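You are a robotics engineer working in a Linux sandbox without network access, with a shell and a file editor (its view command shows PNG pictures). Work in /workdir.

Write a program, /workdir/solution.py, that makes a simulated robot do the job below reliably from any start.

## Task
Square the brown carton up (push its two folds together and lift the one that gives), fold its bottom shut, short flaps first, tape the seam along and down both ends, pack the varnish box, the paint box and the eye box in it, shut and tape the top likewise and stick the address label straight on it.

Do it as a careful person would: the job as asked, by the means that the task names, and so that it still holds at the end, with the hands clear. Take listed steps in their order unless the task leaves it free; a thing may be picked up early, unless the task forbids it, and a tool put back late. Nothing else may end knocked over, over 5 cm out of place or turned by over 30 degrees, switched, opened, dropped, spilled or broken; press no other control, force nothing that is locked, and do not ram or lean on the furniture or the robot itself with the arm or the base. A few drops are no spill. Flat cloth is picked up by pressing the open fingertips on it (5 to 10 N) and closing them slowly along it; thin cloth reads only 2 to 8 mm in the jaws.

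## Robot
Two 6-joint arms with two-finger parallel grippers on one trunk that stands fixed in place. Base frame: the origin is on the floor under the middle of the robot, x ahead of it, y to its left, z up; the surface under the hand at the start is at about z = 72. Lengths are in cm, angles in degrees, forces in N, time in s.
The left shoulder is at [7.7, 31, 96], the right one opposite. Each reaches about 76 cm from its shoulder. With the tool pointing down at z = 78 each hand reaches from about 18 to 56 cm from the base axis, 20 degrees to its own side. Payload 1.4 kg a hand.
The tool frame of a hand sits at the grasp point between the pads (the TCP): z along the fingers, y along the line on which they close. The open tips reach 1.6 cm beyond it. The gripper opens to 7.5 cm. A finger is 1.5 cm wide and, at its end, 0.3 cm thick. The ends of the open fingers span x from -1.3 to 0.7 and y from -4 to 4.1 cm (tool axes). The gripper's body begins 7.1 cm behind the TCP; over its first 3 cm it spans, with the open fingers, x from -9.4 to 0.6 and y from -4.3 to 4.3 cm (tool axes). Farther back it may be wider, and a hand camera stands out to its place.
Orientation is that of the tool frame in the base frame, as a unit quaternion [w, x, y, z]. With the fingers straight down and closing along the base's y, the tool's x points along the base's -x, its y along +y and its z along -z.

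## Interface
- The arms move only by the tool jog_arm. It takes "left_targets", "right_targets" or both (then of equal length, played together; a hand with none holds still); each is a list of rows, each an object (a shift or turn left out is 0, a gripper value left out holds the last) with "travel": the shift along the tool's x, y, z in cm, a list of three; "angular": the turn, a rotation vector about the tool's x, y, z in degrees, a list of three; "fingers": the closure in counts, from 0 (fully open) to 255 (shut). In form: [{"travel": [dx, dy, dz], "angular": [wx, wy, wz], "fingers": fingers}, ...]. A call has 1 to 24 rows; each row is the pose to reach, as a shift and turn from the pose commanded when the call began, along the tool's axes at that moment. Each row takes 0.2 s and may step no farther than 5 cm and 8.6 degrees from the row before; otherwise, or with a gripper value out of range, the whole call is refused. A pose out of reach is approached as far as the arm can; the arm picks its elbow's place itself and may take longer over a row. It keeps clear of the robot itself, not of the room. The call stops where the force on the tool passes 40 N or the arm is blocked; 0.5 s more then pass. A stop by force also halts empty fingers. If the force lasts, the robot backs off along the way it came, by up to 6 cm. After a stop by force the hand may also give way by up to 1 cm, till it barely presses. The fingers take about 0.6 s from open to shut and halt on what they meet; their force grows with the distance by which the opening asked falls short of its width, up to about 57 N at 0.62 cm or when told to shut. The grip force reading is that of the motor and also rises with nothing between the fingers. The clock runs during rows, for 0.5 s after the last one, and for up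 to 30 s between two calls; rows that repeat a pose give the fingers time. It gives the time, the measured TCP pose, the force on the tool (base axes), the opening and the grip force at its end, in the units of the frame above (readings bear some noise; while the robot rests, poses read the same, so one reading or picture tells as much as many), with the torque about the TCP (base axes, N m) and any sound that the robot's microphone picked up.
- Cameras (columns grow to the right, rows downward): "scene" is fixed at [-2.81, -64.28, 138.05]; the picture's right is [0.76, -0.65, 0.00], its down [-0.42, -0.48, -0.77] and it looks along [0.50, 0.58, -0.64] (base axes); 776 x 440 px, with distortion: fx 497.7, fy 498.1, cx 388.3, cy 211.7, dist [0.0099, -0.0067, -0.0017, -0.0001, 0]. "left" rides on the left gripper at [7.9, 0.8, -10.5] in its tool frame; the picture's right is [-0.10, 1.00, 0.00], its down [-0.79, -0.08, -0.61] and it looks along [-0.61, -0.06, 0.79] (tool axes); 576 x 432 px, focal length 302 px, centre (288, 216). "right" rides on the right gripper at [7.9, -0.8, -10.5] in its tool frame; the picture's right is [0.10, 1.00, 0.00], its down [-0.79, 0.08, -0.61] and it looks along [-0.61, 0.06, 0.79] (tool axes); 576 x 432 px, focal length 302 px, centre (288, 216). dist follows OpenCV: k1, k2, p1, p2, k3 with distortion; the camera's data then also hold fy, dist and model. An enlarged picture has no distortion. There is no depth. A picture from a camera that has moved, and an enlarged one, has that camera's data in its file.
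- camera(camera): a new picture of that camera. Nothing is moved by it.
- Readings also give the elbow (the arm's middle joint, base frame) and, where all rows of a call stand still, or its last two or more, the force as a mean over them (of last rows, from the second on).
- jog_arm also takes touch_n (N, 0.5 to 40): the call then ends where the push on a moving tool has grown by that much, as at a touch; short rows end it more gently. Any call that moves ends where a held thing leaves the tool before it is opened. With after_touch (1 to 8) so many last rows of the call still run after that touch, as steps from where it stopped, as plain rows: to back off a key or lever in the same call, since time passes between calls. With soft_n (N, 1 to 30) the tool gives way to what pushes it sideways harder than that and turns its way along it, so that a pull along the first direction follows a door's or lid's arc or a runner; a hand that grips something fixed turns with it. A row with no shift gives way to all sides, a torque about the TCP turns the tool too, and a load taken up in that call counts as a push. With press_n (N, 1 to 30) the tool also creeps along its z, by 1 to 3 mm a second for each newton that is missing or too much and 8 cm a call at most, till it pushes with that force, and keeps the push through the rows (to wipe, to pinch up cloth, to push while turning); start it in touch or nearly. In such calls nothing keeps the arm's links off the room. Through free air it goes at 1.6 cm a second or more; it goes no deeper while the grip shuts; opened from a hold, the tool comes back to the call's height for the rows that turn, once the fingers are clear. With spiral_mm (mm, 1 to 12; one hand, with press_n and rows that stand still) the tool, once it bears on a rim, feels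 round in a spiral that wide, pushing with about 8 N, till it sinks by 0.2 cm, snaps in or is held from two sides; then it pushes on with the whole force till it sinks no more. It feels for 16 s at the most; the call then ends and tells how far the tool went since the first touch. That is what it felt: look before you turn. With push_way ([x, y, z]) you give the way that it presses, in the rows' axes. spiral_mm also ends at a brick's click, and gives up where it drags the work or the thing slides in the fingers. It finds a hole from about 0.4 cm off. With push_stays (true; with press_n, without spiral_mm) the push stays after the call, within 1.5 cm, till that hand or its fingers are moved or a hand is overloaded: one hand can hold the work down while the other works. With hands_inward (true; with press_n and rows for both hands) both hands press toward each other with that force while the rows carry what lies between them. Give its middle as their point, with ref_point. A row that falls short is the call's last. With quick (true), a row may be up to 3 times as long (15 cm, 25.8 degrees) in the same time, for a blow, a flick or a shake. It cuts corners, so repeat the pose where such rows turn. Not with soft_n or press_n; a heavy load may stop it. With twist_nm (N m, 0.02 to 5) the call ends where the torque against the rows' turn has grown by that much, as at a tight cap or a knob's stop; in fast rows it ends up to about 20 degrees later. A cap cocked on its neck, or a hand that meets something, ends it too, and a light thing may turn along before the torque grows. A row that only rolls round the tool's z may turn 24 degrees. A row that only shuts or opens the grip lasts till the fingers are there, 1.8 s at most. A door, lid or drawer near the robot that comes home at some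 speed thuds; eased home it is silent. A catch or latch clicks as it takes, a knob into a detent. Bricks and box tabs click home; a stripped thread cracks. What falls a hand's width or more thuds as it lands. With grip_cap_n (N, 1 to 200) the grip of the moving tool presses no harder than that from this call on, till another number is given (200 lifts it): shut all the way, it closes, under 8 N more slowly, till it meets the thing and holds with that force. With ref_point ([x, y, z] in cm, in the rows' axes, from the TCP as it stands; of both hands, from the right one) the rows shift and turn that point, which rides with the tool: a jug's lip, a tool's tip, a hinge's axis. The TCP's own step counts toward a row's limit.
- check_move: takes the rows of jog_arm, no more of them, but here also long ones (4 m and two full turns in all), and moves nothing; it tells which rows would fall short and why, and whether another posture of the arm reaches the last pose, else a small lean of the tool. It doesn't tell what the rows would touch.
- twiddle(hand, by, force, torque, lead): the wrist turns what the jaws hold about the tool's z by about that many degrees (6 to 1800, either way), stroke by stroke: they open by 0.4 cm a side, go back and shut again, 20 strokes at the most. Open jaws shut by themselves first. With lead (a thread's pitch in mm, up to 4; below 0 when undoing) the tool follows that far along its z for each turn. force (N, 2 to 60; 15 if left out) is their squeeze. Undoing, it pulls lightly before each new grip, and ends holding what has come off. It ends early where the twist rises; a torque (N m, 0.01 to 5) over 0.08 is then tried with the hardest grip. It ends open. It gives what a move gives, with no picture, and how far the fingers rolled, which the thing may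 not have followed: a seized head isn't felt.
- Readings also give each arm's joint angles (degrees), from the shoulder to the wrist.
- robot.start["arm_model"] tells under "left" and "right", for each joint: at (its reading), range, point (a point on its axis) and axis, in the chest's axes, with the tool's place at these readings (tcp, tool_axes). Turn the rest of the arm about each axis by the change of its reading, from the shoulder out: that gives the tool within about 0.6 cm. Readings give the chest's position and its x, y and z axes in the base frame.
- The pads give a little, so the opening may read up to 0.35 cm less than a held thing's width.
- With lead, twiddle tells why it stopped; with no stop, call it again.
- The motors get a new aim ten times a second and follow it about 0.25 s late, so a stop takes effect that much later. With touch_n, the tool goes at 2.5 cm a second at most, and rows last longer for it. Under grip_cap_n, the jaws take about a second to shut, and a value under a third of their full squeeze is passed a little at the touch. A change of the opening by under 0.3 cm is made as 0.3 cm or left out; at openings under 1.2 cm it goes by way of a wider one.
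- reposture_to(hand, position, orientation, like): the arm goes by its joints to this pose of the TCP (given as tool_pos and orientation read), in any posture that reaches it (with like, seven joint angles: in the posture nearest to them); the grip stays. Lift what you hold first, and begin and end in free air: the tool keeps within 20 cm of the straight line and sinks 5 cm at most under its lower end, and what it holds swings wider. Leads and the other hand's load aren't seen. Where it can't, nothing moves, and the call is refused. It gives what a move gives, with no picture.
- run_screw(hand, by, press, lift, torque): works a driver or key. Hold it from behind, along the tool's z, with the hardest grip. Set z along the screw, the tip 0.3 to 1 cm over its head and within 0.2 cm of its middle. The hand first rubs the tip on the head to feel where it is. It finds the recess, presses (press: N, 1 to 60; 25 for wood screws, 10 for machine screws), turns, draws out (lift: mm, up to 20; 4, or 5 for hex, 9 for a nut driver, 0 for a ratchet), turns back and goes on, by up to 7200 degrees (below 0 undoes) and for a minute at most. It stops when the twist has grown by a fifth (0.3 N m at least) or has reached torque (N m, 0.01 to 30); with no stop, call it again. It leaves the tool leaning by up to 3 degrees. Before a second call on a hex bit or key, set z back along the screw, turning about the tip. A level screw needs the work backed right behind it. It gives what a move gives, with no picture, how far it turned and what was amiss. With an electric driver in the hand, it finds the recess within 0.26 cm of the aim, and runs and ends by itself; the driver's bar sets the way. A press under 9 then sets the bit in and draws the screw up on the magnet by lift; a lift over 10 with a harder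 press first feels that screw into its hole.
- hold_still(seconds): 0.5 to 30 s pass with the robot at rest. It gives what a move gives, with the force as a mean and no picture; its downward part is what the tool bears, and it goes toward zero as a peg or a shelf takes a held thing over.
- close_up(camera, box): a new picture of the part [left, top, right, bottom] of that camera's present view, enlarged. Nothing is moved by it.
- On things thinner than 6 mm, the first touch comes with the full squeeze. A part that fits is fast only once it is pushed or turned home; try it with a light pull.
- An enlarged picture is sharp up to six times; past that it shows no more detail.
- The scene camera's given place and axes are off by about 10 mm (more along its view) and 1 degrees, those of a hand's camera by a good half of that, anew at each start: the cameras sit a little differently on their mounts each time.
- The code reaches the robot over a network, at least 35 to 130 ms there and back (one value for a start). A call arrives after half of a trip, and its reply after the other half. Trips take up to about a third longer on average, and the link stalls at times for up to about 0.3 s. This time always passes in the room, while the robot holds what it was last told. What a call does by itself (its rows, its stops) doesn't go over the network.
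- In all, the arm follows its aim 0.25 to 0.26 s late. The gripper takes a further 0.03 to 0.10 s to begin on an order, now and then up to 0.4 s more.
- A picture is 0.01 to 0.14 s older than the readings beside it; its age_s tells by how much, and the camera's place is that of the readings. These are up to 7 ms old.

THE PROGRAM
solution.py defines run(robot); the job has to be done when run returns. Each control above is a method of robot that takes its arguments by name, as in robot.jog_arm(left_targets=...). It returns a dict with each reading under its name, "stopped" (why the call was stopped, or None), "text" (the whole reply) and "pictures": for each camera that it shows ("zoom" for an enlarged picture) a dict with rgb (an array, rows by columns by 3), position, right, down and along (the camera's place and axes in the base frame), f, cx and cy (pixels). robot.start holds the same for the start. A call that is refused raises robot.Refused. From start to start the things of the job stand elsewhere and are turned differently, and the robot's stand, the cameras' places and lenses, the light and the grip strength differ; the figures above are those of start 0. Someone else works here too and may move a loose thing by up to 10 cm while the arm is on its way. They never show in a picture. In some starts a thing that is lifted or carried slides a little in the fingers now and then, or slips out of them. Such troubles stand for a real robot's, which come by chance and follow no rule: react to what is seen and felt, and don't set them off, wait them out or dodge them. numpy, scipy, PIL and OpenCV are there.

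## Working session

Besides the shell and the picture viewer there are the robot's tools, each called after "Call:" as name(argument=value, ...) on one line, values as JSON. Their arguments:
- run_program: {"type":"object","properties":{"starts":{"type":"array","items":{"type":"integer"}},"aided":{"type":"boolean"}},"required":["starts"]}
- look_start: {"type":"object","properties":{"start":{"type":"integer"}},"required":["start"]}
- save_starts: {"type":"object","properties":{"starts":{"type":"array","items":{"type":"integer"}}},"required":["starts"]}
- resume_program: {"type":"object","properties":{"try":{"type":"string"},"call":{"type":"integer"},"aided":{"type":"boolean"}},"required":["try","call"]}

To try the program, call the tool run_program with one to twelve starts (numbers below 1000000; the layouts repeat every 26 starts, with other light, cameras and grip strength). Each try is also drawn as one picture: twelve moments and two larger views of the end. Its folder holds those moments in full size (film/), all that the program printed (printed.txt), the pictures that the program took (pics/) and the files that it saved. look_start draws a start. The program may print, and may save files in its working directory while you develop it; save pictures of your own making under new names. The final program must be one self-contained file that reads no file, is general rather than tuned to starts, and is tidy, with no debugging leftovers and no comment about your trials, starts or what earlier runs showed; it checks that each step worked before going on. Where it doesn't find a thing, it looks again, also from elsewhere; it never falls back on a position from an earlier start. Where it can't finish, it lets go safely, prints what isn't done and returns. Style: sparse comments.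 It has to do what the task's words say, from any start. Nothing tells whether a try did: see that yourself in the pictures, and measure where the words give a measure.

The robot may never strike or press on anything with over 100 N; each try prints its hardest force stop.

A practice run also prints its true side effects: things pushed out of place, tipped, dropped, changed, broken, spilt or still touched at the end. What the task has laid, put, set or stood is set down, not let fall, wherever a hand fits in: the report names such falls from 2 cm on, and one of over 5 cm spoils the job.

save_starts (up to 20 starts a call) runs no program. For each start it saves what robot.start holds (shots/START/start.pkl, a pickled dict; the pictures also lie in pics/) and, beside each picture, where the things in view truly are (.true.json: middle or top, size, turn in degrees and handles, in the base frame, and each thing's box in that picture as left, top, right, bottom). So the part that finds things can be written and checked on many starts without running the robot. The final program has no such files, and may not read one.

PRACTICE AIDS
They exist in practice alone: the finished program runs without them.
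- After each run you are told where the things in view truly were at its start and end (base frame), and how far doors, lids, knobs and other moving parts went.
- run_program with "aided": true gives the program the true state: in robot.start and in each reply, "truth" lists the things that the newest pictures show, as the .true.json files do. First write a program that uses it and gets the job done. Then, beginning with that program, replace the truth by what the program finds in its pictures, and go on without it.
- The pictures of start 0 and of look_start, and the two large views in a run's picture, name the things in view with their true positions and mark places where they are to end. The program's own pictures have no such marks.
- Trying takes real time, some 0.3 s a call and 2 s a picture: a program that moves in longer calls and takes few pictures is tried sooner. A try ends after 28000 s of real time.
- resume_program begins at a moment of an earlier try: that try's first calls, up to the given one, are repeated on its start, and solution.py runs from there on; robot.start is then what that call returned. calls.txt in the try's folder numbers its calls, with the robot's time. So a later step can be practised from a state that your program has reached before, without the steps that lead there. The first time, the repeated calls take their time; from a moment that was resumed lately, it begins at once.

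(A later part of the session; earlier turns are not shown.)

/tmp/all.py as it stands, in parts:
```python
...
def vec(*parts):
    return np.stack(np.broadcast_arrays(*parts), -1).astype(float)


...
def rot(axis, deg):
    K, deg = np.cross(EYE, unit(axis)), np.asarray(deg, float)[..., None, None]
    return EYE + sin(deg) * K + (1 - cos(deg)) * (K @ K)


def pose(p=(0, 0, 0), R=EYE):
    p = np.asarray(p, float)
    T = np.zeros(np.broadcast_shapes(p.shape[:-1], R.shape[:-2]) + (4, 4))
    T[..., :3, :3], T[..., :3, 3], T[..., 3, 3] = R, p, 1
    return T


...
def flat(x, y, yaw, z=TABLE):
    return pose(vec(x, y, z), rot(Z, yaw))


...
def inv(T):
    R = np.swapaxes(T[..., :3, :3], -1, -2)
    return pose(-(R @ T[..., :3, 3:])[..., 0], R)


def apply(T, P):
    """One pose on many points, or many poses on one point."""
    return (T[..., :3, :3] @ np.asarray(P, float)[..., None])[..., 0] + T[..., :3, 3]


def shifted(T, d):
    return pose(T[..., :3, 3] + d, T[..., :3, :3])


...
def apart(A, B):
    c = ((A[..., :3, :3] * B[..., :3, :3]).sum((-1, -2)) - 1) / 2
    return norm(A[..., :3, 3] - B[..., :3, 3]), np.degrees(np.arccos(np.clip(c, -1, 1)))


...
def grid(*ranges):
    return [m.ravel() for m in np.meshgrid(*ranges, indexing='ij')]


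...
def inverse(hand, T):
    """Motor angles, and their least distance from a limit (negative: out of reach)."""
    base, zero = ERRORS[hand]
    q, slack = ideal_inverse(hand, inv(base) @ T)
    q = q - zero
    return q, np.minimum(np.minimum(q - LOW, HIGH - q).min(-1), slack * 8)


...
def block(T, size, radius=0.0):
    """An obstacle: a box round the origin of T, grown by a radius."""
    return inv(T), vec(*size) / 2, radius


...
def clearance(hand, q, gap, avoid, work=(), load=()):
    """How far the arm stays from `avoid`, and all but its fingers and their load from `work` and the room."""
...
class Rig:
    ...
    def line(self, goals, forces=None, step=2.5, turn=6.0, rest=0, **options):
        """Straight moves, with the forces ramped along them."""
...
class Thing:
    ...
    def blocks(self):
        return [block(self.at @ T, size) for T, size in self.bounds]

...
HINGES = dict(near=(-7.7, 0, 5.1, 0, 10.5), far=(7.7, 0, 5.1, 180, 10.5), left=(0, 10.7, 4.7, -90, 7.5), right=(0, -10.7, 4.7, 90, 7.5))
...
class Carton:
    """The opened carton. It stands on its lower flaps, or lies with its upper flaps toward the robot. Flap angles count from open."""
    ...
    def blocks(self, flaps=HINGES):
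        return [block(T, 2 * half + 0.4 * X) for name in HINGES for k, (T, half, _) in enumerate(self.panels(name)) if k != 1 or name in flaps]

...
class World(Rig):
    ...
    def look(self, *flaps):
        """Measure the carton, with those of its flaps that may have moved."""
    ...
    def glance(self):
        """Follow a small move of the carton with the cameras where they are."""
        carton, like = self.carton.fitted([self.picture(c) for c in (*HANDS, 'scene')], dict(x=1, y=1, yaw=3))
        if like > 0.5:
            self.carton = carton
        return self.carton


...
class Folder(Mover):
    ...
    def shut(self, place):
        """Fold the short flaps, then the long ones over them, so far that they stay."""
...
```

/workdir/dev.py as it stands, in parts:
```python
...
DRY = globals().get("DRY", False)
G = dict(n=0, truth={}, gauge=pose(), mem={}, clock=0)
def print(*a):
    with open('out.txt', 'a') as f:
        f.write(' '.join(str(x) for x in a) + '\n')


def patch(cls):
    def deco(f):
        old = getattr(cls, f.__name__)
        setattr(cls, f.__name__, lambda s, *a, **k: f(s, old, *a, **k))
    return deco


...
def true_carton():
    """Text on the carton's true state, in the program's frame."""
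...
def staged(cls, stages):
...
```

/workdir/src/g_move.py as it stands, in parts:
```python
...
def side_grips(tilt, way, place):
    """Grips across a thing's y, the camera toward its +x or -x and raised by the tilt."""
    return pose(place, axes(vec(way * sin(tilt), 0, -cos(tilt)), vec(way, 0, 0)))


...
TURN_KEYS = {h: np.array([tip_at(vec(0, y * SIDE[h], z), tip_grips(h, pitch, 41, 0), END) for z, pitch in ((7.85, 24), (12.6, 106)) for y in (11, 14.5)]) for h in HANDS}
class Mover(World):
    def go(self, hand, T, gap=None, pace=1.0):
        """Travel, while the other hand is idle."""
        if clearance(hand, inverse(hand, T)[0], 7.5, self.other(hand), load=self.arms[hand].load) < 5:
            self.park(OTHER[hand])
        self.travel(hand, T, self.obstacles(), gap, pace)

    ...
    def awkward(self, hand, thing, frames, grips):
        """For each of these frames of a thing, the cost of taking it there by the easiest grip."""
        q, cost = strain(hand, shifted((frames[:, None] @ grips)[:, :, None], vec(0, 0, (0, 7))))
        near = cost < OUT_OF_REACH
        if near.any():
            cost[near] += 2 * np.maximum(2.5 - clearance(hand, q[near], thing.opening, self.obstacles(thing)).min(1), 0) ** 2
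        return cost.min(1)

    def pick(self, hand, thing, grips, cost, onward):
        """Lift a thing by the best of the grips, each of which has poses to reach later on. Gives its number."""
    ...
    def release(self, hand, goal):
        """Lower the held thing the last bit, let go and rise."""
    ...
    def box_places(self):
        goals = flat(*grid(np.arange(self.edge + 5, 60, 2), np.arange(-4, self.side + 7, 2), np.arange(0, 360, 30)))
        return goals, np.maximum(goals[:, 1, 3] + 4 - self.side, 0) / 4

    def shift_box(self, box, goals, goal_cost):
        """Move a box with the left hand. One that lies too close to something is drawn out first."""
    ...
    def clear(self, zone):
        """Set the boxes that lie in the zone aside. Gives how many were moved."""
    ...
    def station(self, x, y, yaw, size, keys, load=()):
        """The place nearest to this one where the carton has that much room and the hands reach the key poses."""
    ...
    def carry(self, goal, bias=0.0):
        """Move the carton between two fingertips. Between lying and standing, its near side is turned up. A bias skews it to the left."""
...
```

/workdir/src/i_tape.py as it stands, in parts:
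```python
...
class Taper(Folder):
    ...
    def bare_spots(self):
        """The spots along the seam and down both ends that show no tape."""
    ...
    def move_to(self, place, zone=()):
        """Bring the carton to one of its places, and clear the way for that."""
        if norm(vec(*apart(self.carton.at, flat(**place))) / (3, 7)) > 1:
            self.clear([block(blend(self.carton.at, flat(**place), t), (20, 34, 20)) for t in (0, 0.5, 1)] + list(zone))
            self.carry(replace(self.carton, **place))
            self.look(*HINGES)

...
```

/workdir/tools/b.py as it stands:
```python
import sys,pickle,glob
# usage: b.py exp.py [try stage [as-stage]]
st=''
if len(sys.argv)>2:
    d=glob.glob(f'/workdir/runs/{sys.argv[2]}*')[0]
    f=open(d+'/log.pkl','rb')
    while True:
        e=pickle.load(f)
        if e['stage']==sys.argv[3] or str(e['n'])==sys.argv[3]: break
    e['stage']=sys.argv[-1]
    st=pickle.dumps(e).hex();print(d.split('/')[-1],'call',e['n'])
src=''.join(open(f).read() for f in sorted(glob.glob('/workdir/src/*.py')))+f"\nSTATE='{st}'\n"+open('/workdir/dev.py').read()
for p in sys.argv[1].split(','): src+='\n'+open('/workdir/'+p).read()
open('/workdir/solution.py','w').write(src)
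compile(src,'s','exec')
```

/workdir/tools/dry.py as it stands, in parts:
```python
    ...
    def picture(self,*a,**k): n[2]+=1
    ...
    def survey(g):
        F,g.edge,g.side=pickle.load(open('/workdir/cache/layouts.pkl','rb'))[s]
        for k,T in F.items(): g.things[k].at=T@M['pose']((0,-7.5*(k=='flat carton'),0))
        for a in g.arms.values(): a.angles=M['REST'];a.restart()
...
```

```bash
cd /workdir && cat > src/j_pack.py <<'E'


# ----------------------------------------------------------------- packing

# Where each box goes: across the carton, how high it lies, and how far the hand leans in from the wall.
PLACES = {'varnish box': (3.8, 0.7, -8), 'paint box': (-3.5, 0.7, 7), 'eye box': (-3.0, 3.9, 3)}


class Packer(Taper):
    def turn_over(self):
        for lying in (True, False):
            self.carry(Carton(**self.fold_place, lower=90, lying=lying))
            self.look(*HINGES)

    def hand_over(self, box):
        """Lay a box where the right hand can take it, if it does not lie so."""
        strained = lambda frames: self.awkward('right', box, frames, side_grips(20, vec(-1, 1), vec(0, 0, box.grip_height)))
        for _ in range(3):
            if strained(box.at[None])[0] < 4:
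                return
            goals, cost = self.box_places()
            self.shift_box(box, goals, cost + apart(goals, box.at)[0] / 20 + 4 * strained(goals))

    def pack_box(self, box):
        self.hand_over(box)
        x, z, lean = PLACES[box.name]
        tilt, way, along, y = grid(np.arange(10, 26, 5), (-1, 1), np.linspace(-1, 1, 3) * (box.high[0] - 2.6), np.arange(-4, 4.1, 0.5))
        grips = side_grips(tilt, way, vec(along, 0, box.grip_height))
        goals = pose(vec(x, y, z + 0.3), rot(Y, lean) @ rot(Z, -90 * way))
        way_in = shifted((goals @ grips)[:, None], vec(0, 0, (20 - z, 11, 6, 3, 0)))
        room = clearance('right', inverse('right', self.carton.at @ way_in)[0], box.width + 1, [], self.carton.blocks()).min(1)
        cost = 4 * np.maximum(2 - room, 0) ** 2 + (along / 2) ** 2 + (y / 4) ** 2 + ((tilt - 18) / 10) ** 2
        i = self.pick('right', box, grips, cost, self.carton.at @ way_in)
        print('  pack', tilt[i], way[i], along[i], y[i], room[i].round(1))
        self.go('right', self.carton.at @ way_in[i, 0], pace=0.7)
        at = self.glance().at
        self.line({'right': at @ way_in[i, 0]})
        self.line({'right': at @ way_in[i, 3]}, step=1.2)
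        self.release('right', at @ goals[i])
        self.line({'right': at @ way_in[i, 0]}, step=1.5)
        self.picture('right')
        box.at = None

    def pack(self):
        for box in self.boxes:
            self.pack_box(box)
E
cat > exp/j4.py <<'E'
Job = Packer
def back(g):
    g.move_to(g.fold_place)
    if not DRY: print('bare', g.bare_spots().tolist())
def fake(g):
    g.survey()
    g.fold_place = g.station(max(37, g.edge + 8.5), -14, 3, (15, 16), TURN_KEYS)
    g.flat.at = None
    g.clear([block(flat(**g.fold_place), (30, 32, 20))])
    g.carton = Carton(**g.fold_place, near=90, far=90, left=90, right=90)
@patch(Packer)
def pack_box(g, old, box):
    old(g, box)
    if not DRY:
        M, txt = true_carton()
        t = G['now'].get(box.name)
        print('  packed', txt, t and (apply(inv(g.carton.at) @ G['gauge'], t['centre']).round(1), t['yaw'], t['tilt']))
run = staged(Job, [('fake', fake), ('back', back), ('turn', lambda g: g.turn_over()), ('pack', lambda g: g.pack()), ('shut2', lambda g: g.shut(g.fold_place) if not DRY else 0)])
E
python3 tools/b.py exp/j4.py; python3 tools/dry.py 0 v | cut -c1-170;  python3 tools/dry.py all | grep -v "slide" | cut -c1-150 | awk '/^---/{printf "\n%s:",$2;next}{printf " [%s %s %s %s]",$1,$2,$3,$5}'
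```

```text
--- 0 calls 104 rows 887 pics 30 cpu 3
== fake call 0 t 0
== back call 0 t 0
== turn call 0 t 0
0 > carry (37.0 -16.0) yaw 0.0 skew 0.0 n0 f0 l0 r0
11 > carry (37.0 -16.0) yaw 0.0 skew 0.0 n0 f0 l0 r0
== pack call 25 t 0
25 > pick left varnish box
31 > release left [34. 10.]
35 > pick right varnish box
  score 58 ['right'] ['f', 'pick'] 4 [ 0.9  0.9  5.4  3.1 -0.8 -0.8 -0.8] z [-0.13  0.22 -0.97] x [-0.48  0.84  0.26]
  pack 15 -1 2.65 4.0 -0.8
46 > release right [ 40.8 -12. ]
51 > pick left paint box
58 > release left [44.  6.]
62 > pick right paint box
  score 50 ['right'] ['f', 'pick'] 6 [ 4.9  4.6  5.4  2.   0.4  0.3 -0.7] z [ 0.22 -0.13 -0.97] x [ 0.84 -0.48  0.26]
  pack 15 1 1.9 -2.0 -0.7
73 > release right [ 33.5 -18. ]
78 > pick left eye box
84 > release left [38. 14.]
88 > pick right eye box
  score 22 ['right'] ['f', 'pick'] 8 [5.  4.2 5.4 5.4 1.1 0.3 0.3] z [-0.09  0.15 -0.98] x [-0.49  0.85  0.17]
  pack 10 -1 0.0 -1.0 0.3
99 > release right [ 34. -17.]
== shut2 call 104 t 0
== end call 104 t 0

0: [score 58 ['right'] 'pick']] [score 50 ['right'] 'pick']] [score 22 ['right'] 'pick']]
1: [score 58 ['right'] 'pick']] [score 50 ['right'] 'pick']] [score 22 ['right'] 'pick']]
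2: [score 61 ['left', ['fake',] [score 7 ['left'] 'carry']] [score 67 ['right'] 'pick']] [score 266 ['right'] 'pick']] [HALT Halt('the right cannot]
3: [score 70 ['right'] 'pick']] [score 53 ['right'] 'pick']] [score 222 ['left'] 'pick']] [HALT Halt('the left cannot]
4: [score 10 ['left'] 'pick']] [score 58 ['right'] 'pick']] [score 50 ['right'] 'pick']] [score 23 ['right'] 'pick']]
5: [score 56 ['right'] 'pick']] [score 47 ['right'] 'pick']] [score 22 ['right'] 'pick']]
6: [score 66 ['right'] 'pick']] [score 53 ['right'] 'pick']] [score 23 ['right'] 'pick']]
7: [score 16 ['left'] 'pick']] [score 67 ['right'] 'pick']] [score 26 ['left'] 'pick']] [score 266 ['right'] 'pick']] [HALT Halt('the right cannot]
8: [score 57 ['right'] 'pick']] [score 47 ['right'] 'pick']] [score 22 ['right'] 'pick']]
9: [score 58 ['right'] 'pick']] [score 50 ['right'] 'pick']] [score 25 ['right'] 'pick']]
10: [score 58 ['right'] 'pick']] [score 50 ['right'] 'pick']] [score 22 ['right'] 'pick']]
11: [score 8 ['left'] 'carry']] [score 57 ['right'] 'pick']] [score 54 ['right'] 'pick']] [score 22 ['right'] 'pick']]
12: [score 58 ['right'] 'pick']] [score 50 ['right'] 'pick']] [score 23 ['right'] 'pick']]
13: [score 58 ['right'] 'pick']] [score 50 ['right'] 'pick']] [score 26 ['right'] 'pick']]
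14: [score 58 ['right'] 'pick']] [score 50 ['right'] 'pick']] [score 24 ['right'] 'pick']]
15: [score 67 ['right'] 'pick']] [score 266 ['right'] 'pick']] [HALT Halt('the right cannot]
16: [score 69 ['right'] 'pick']] [score 53 ['right'] 'pick']] [score 23 ['right'] 'pick']]
17: [score 57 ['right'] 'pick']] [score 50 ['right'] 'pick']] [score 22 ['right'] 'pick']]
18: [score 58 ['right'] 'pick']] [score 50 ['right'] 'pick']] [score 25 ['right'] 'pick']]
19: [score 58 ['right'] 'pick']] [score 50 ['right'] 'pick']] [score 22 ['right'] 'pick']]
20: [score 58 ['right'] 'pick']] [score 51 ['right'] 'pick']] [score 24 ['right'] 'pick']]
21: [score 58 ['right'] 'pick']] [score 50 ['right'] 'pick']] [score 23 ['right'] 'pick']]
22: [score 66 ['right'] 'pick']] [score 55 ['right'] 'pick']] [score 26 ['right'] 'pick']]
23: [score 66 ['right'] 'pick']] [score 55 ['right'] 'pick']] [score 26 ['right'] 'pick']]
24: [score 66 ['right'] 'pick']] [score 53 ['right'] 'pick']] [score 23 ['right'] 'pick']]
25: [score 7 ['left'] 'carry']] [score 57 ['right'] 'pick']] [score 47 ['right'] 'pick']] [score 24 ['right'] 'pick']]
```

```bash
cd /workdir && wc -l src/*.py dev.py exp/j*.py tools/*
```

```text
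   187 src/a_kin.py
   130 src/b_plan.py
   143 src/c_rig.py
   150 src/d_sight.py
   317 src/e_fit.py
   130 src/f_world.py
   183 src/g_move.py
   220 src/h_fold.py
   159 src/i_tape.py
    46 src/j_pack.py
   211 dev.py
     2 exp/j1.py
    15 exp/j2.py
    51 exp/j3.py
    18 exp/j4.py
    15 tools/b.py
    43 tools/dry.py
    11 tools/lay.py
    12 tools/mont.py
    63 tools/ns.py
     3 tools/o.sh
     4 tools/r.sh
    41 tools/reach.py
     4 tools/truth.pkl
    62 tools/views.py
    33 tools/vt.py
  2253 total
```

```bash
cd /workdir && cat src/a_kin.py src/b_plan.py
```

```text
import math
from dataclasses import dataclass, replace

import cv2
import numpy as np
from scipy.sparse import coo_matrix
from scipy.sparse.csgraph import connected_components
from scipy.spatial.transform import Rotation

X, Y, Z = EYE = np.eye(3)
HANDS = ('left', 'right')
SIDE = dict(left=1.0, right=-1.0)
OTHER = dict(left='right', right='left', near='far', far='near')
TABLE = 72.0


class Halt(Exception):
    """A step cannot be finished."""


# ---------------------------------------------------------------- geometry

def vec(*parts):
    return np.stack(np.broadcast_arrays(*parts), -1).astype(float)


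def norm(v):
    return np.linalg.norm(v, axis=-1)


def unit(v):
    return np.asarray(v, float) / norm(v)[..., None]


def sin(deg):
    return np.sin(np.radians(deg))


def cos(deg):
    return np.cos(np.radians(deg))


def angle(y, x):
    return np.degrees(np.arctan2(y, x))


def wrap(deg, period=360):
    return (deg + period / 2) % period - period / 2


def heading(v):
    return angle(v[..., 1], v[..., 0])


def rot(axis, deg):
    K, deg = np.cross(EYE, unit(axis)), np.asarray(deg, float)[..., None, None]
    return EYE + sin(deg) * K + (1 - cos(deg)) * (K @ K)


def pose(p=(0, 0, 0), R=EYE):
    p = np.asarray(p, float)
    T = np.zeros(np.broadcast_shapes(p.shape[:-1], R.shape[:-2]) + (4, 4))
    T[..., :3, :3], T[..., :3, 3], T[..., 3, 3] = R, p, 1
    return T


def spin(axis, deg):
    return pose(R=rot(axis, deg))


def motion(x):
    return pose(x[..., :3], Rotation.from_rotvec(x[..., 3:6], degrees=True).as_matrix())


def flat(x, y, yaw, z=TABLE):
    return pose(vec(x, y, z), rot(Z, yaw))


def axes(z, x):
    z = unit(z)
    x = unit(x - (x * z).sum(-1, keepdims=True) * z)
    return np.stack(np.broadcast_arrays(x, np.cross(z, x), z), -1)


def inv(T):
    R = np.swapaxes(T[..., :3, :3], -1, -2)
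    return pose(-(R @ T[..., :3, 3:])[..., 0], R)


def apply(T, P):
    """One pose on many points, or many poses on one point."""
    return (T[..., :3, :3] @ np.asarray(P, float)[..., None])[..., 0] + T[..., :3, 3]


def shifted(T, d):
    return pose(T[..., :3, 3] + d, T[..., :3, :3])


def turn_vector(R):
    return Rotation.from_matrix(R).as_rotvec(degrees=True)


def apart(A, B):
    c = ((A[..., :3, :3] * B[..., :3, :3]).sum((-1, -2)) - 1) / 2
    return norm(A[..., :3, 3] - B[..., :3, 3]), np.degrees(np.arccos(np.clip(c, -1, 1)))


def blend(A, B, t):
    w = np.radians(turn_vector(A[:3, :3].T @ B[:3, :3]))
    return pose(A[:3, 3] + t * (B[:3, 3] - A[:3, 3]), A[:3, :3] @ cv2.Rodrigues(w * t)[0])


def grid(*ranges):
    return [m.ravel() for m in np.meshgrid(*ranges, indexing='ij')]


# -------------------------------------------------------------- kinematics

LOW = vec(-148, -88, 2, -88, 2, -118)
HIGH = vec(173, 118, 175, 88, 178, 118)
HAND0 = np.array([[0, 0, 1.0], [0, 1, 0], [-1, 0, 0]])
WRIST_TO_TCP = vec(4.4, 0, 16.63)
UPPER, FORE = 26.4, math.hypot(24.5, 6)
TIP = vec(0, 0, 1.6)
DOWN = np.diag([-1.0, 1, -1])
SHOULDER = {h: vec(6, 30 * SIDE[h], 96) for h in HANDS}
ERRORS = {}  # by hand: the arm's true base pose and its joints' zero offsets


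def tip_at(p, R, point=TIP):
    return pose(p - R @ point, R)


def ideal_chain(hand, q):
    """The TCP pose, and a point on each joint's axis with its direction, as the robot reckons them."""
    s = SIDE[hand]
    a, b, c, d, e, f = np.moveaxis(q, -1, 0)
    R1 = rot(Z, -s * a)
    p1 = SHOULDER[hand] + 0 * R1[..., 0]
    p2 = p1 + 2 * R1[..., 0]
    p3 = p2 + R1 @ rot(Y, b) @ Z * UPPER
    p4 = p3 + R1 @ rot(Y, b + c - 90) @ vec(24.5, 0, 6)
    R4 = R1 @ rot(Y, b + c + d - 90)
    p5 = p4 + 7.4 * R4[..., 0]
    R = R4 @ rot(Z, s * (e - 90)) @ rot(X, -s * f) @ HAND0
    ways = [-s * R1[..., 2], R1[..., 1], R1[..., 1], R1[..., 1], s * R4[..., 2], -s * R[..., 2]]
    return pose(p5 + R @ WRIST_TO_TCP, R), np.stack([p1, p2, p3, p4, p5, p5], -2), np.stack(ways, -2)


def ideal_inverse(hand, T):
    """Joint angles, and how much farther the arm could stretch."""
    s = SIDE[hand]
    w = apply(T, -WRIST_TO_TCP) - SHOULDER[hand]
    yaw = heading(w)
    M = rot(Z, -yaw) @ T[..., :3, :3] @ HAND0.T
    pitch, roll = angle(-M[..., 2, 0], M[..., 0, 0]), angle(-M[..., 1, 2], M[..., 1, 1])
    side = np.degrees(np.arcsin(np.clip(M[..., 1, 0], -1, 1)))
    r, h = norm(w[..., :2]) - 2 - 7.4 * cos(pitch), w[..., 2] + 7.4 * sin(pitch)
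    d = np.hypot(r, h)
    bend = np.degrees(np.arccos(np.clip((d * d - UPPER ** 2 - FORE ** 2) / (2 * UPPER * FORE), -1, 1)))
    q2, q3 = angle(r, h) - angle(FORE * sin(bend), UPPER + FORE * cos(bend)), bend + angle(6, 24.5)
    return vec(-s * yaw, q2, q3, pitch - q2 - q3 + 90, 90 + s * side, -s * roll), UPPER + FORE - 0.3 - d


def chain(hand, q):
    """Like ideal_chain, but where the calibrated arm truly is."""
    base, zero = ERRORS[hand]
    T, at, ways = ideal_chain(hand, q + zero)
    return base @ T, apply(base, at), ways @ base[:3, :3].T


def forward(hand, q):
    return chain(hand, q)[0]


def inverse(hand, T):
    """Motor angles, and their least distance from a limit (negative: out of reach)."""
    base, zero = ERRORS[hand]
    q, slack = ideal_inverse(hand, inv(base) @ T)
    q = q - zero
    return q, np.minimum(np.minimum(q - LOW, HIGH - q).min(-1), slack * 8)


def leverage(hand, q, point):
    """Joint torques (N m) per newton at a point given in the tool frame."""
    T, at, ways = chain(hand, q)
    return np.cross(ways, apply(T, point) - at) / 100


# --------------------------------------------------------------- clearance

OUT_OF_REACH = 200


def block(T, size, radius=0.0):
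    """An obstacle: a box round the origin of T, grown by a radius."""
    return inv(T), vec(*size) / 2, radius


def rod_block(a, b, radius):
    return block(pose((a + b) / 2, axes(b - a + 1e-6, vec(1, 0.37, 0.21))), (0, 0, norm(b - a)), radius)


def beads(rods):
    """Balls (x, y, z, radius) strung along rods."""
    return np.concatenate([np.linspace([*a, r], [*b, r], math.ceil(norm(b - a) / max(1.4, 1.2 * r)) + 1) for a, b, r in rods])


def finger_rods(gap):
    return [(vec(x0, s * (gap / 2 + y0), z0), vec(x1, s * (gap / 2 + y1), z1), r) for s in (-1, 1) for x0, y0, z0, x1, y1, z1, r in
            ((0.2, 0.1, 1.3, 0.2, 1.0, -6.5, 0.45), (-0.8, 0.1, 1.3, -4.4, 0.7, -3.4, 0.45), (-4.4, 0.6, -3.6, -8.8, 0.8, -6.2, 0.7))]


BODY_RODS = [(vec(x, -3.1, -8.4), vec(x, 3.1, -8.4), 1.6) for x in (-0.9, -4.4, -8.2)] + [
    (vec(-4.4, 0, -11.5), vec(-4.4, 0, -16.6), 3.6), (vec(-1, 0, -13), vec(7, 0, -13), 0.9), (vec(8.6, 0, -11.2), vec(8.6, 0, -12.2), 1.8)]
ROOM = [block(pose(vec(50, 0, TABLE - 20)), (200, 300, 40)), block(pose(vec(-7, 0, 88.5)), (40, 84, 4)), rod_block(vec(-5, 0, 90), vec(0, 0, 150), 5)]


def link_rods(hand, at, ways):
    """Upper arm, forearm, wrist and its motor."""
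    p2, p3, p4, p5 = (at[..., i, :] for i in (1, 2, 3, 4))
    up, out = np.cross(unit(p4 - p3), ways[..., 2, :]), SIDE[hand] * ways[..., 4, :]
    return [(p2 + (p3 - p2) * 0.4, p3, 4.6), (p3 + 5.5 * up, p4, 4.0), (p4, p5, 3.6), (p5, p5 + 6 * out, 3.4)]


def arm_blocks(hand, q, gap, load=()):
    T, at, ways = chain(hand, q)
    rods = [(apply(T, a), apply(T, b), r) for a, b, r in finger_rods(gap) + BODY_RODS + list(load)]
    return [rod_block(a, b, r + 1.5) for a, b, r in rods + link_rods(hand, at, ways)]


def distance(points, radii, blocks):
    """The least gap between each set of balls and the blocks."""
    P = points.reshape(-1, 3).astype(np.float32).T
    low, high = P.min(1), P.max(1)
    least = np.full(P.shape[1], 10, np.float32)
    for T, half, radius in blocks:
        if (np.abs(apply(T, (low + high) / 2)) - np.abs(T[:3, :3]) @ (high - low) / 2 - half).max() > 10 + radius:
            continue
        d = np.abs(T[:3, :3].astype(np.float32) @ P + T[:3, 3:].astype(np.float32)) - half[:, None].astype(np.float32)
        least = np.minimum(least, np.sqrt((np.maximum(d, 0) ** 2).sum(0)) + np.minimum(d.max(0), 0) - np.float32(radius))
    return (least.reshape(points.shape[:-1]) - radii).min(-1)


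def clearance(hand, q, gap, avoid, work=(), load=()):
    """How far the arm stays from `avoid`, and all but its fingers and their load from `work` and the room."""
    T, at, ways = chain(hand, q)
    place = lambda balls: balls[:, :3] @ np.swapaxes(T[..., :3, :3], -1, -2) + T[..., None, :3, 3]
    body, ends = beads(BODY_RODS), beads(finger_rods(gap) + list(load))
    links = [(a + t * (b - a), r) for (a, b, r), n in zip(link_rods(hand, at, ways), (4, 6, 3, 3)) for t in np.linspace(0, 1, n)]
    points = np.concatenate([place(body), np.stack([p for p, _ in links], -2)], -2)
    radii = np.concatenate([body[:, 3], [r for _, r in links]])
    return np.minimum(distance(points, radii, [*avoid, *work, *ROOM]), distance(place(ends), ends[:, 3], avoid))


def strain(hand, poses):
    """Joint angles for sets of poses, and a cost of each set that grows toward the limits of reach."""
    q, room = inverse(hand, poses)
    room = room.min(-1)
    return q, (np.maximum(8 - room, 0) / 3) ** 2 + OUT_OF_REACH * (room < 0.5)


def best_path(paths, cost, gap, avoid, work=(), load=(), margin=2.5):
    """Of the candidate paths (by hand, N x M poses), the one that best joins low cost with reach and clearance, and its score."""
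    solved = {h: strain(h, poses) for h, poses in paths.items()}
    score = cost + sum(more for _, more in solved.values())
    best, least = 0, np.inf
    order = np.argsort(score)
    for first in range(0, min(len(order), 3000), 100):
        batch = order[first:first + 100]
        if score[batch[0]] >= least:
            break
        total = score[batch] + sum(2 * (np.maximum(margin - clearance(h, q[batch], gap, avoid, work, load), 0) ** 2).max(1) for h, (q, _) in solved.items())
        if total.min() < least:
            best, least = batch[total.argmin()], total.min()
    return best, least


def swept(hand, poses, gap=0.0, load=()):
    return [b for q in inverse(hand, np.array(poses))[0] for b in arm_blocks(hand, q, gap, load)]


def leanings(tilts, step=30, roll_step=20):
    """Tool orientations that lean from straight down."""
    tilt, way, roll = grid(tilts, np.arange(0, 360, step), np.arange(0, 360, roll_step))
    keep = (tilt > 0) | (way == 0)
    return (rot(Z, way) @ rot(Y, -tilt) @ rot(Z, roll - way) @ DOWN)[keep]


def joint_steps(a, b):
    return np.max(np.abs(b - a) / (4.5, 4.5, 4.5, 7, 7, 9), -1)


def route(hand, start, goal, gap, avoid, load=(), margin=3.5):
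    """Joint angles to pass on the way from start to goal."""
    rng = np.random.default_rng(0)
    t = np.linspace(0, 1, 13)[:, None]
    avoid = [*avoid, *ROOM]
    tight = clearance(hand, np.array([start, goal]), gap, avoid, load=load) - 0.3
    ends = forward(hand, np.array([start, goal]))
    best, least = None, np.inf
    for stops, count in ((0, 1), (1, 120), (2, 150), (2, 150), (3, 150)):
        along = np.sort(rng.uniform(0, 1, (count, stops, 1)), 1)
        T = forward(hand, start + along * (goal - start) + rng.normal(size=(count, stops, 6)) * rng.uniform(0, 25, (count, 1, 1)))
        via = inverse(hand, shifted(T, rng.uniform(0, 16, (count, stops, 1)) * Z))[0]
        via = np.clip(via, LOW + (5, 5, 28, 5, 5, 5), HIGH - 5)
        ways = np.concatenate([np.tile(start, (count, 1, 1)), via, np.tile(goal, (count, 1, 1))], 1)
        q = (ways[:, :-1, None] * (1 - t) + ways[:, 1:, None] * t).reshape(count, -1, 6)
        d, a = apart(forward(hand, q)[:, :, None], ends)
        need = np.minimum(margin, (tight + 0.25 * (d + a / 8)).min(-1))
        short = np.maximum(need - clearance(hand, q, gap, avoid, load=load), 0).max(1)
        cost = joint_steps(ways[:, :-1], ways[:, 1:]).sum(1) + 40 * short
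        if cost.min() < least:
            best, least, lack = ways[cost.argmin()], cost.min(), short[cost.argmin()]
        if lack < 0.3:
            break
    return best, lack
```

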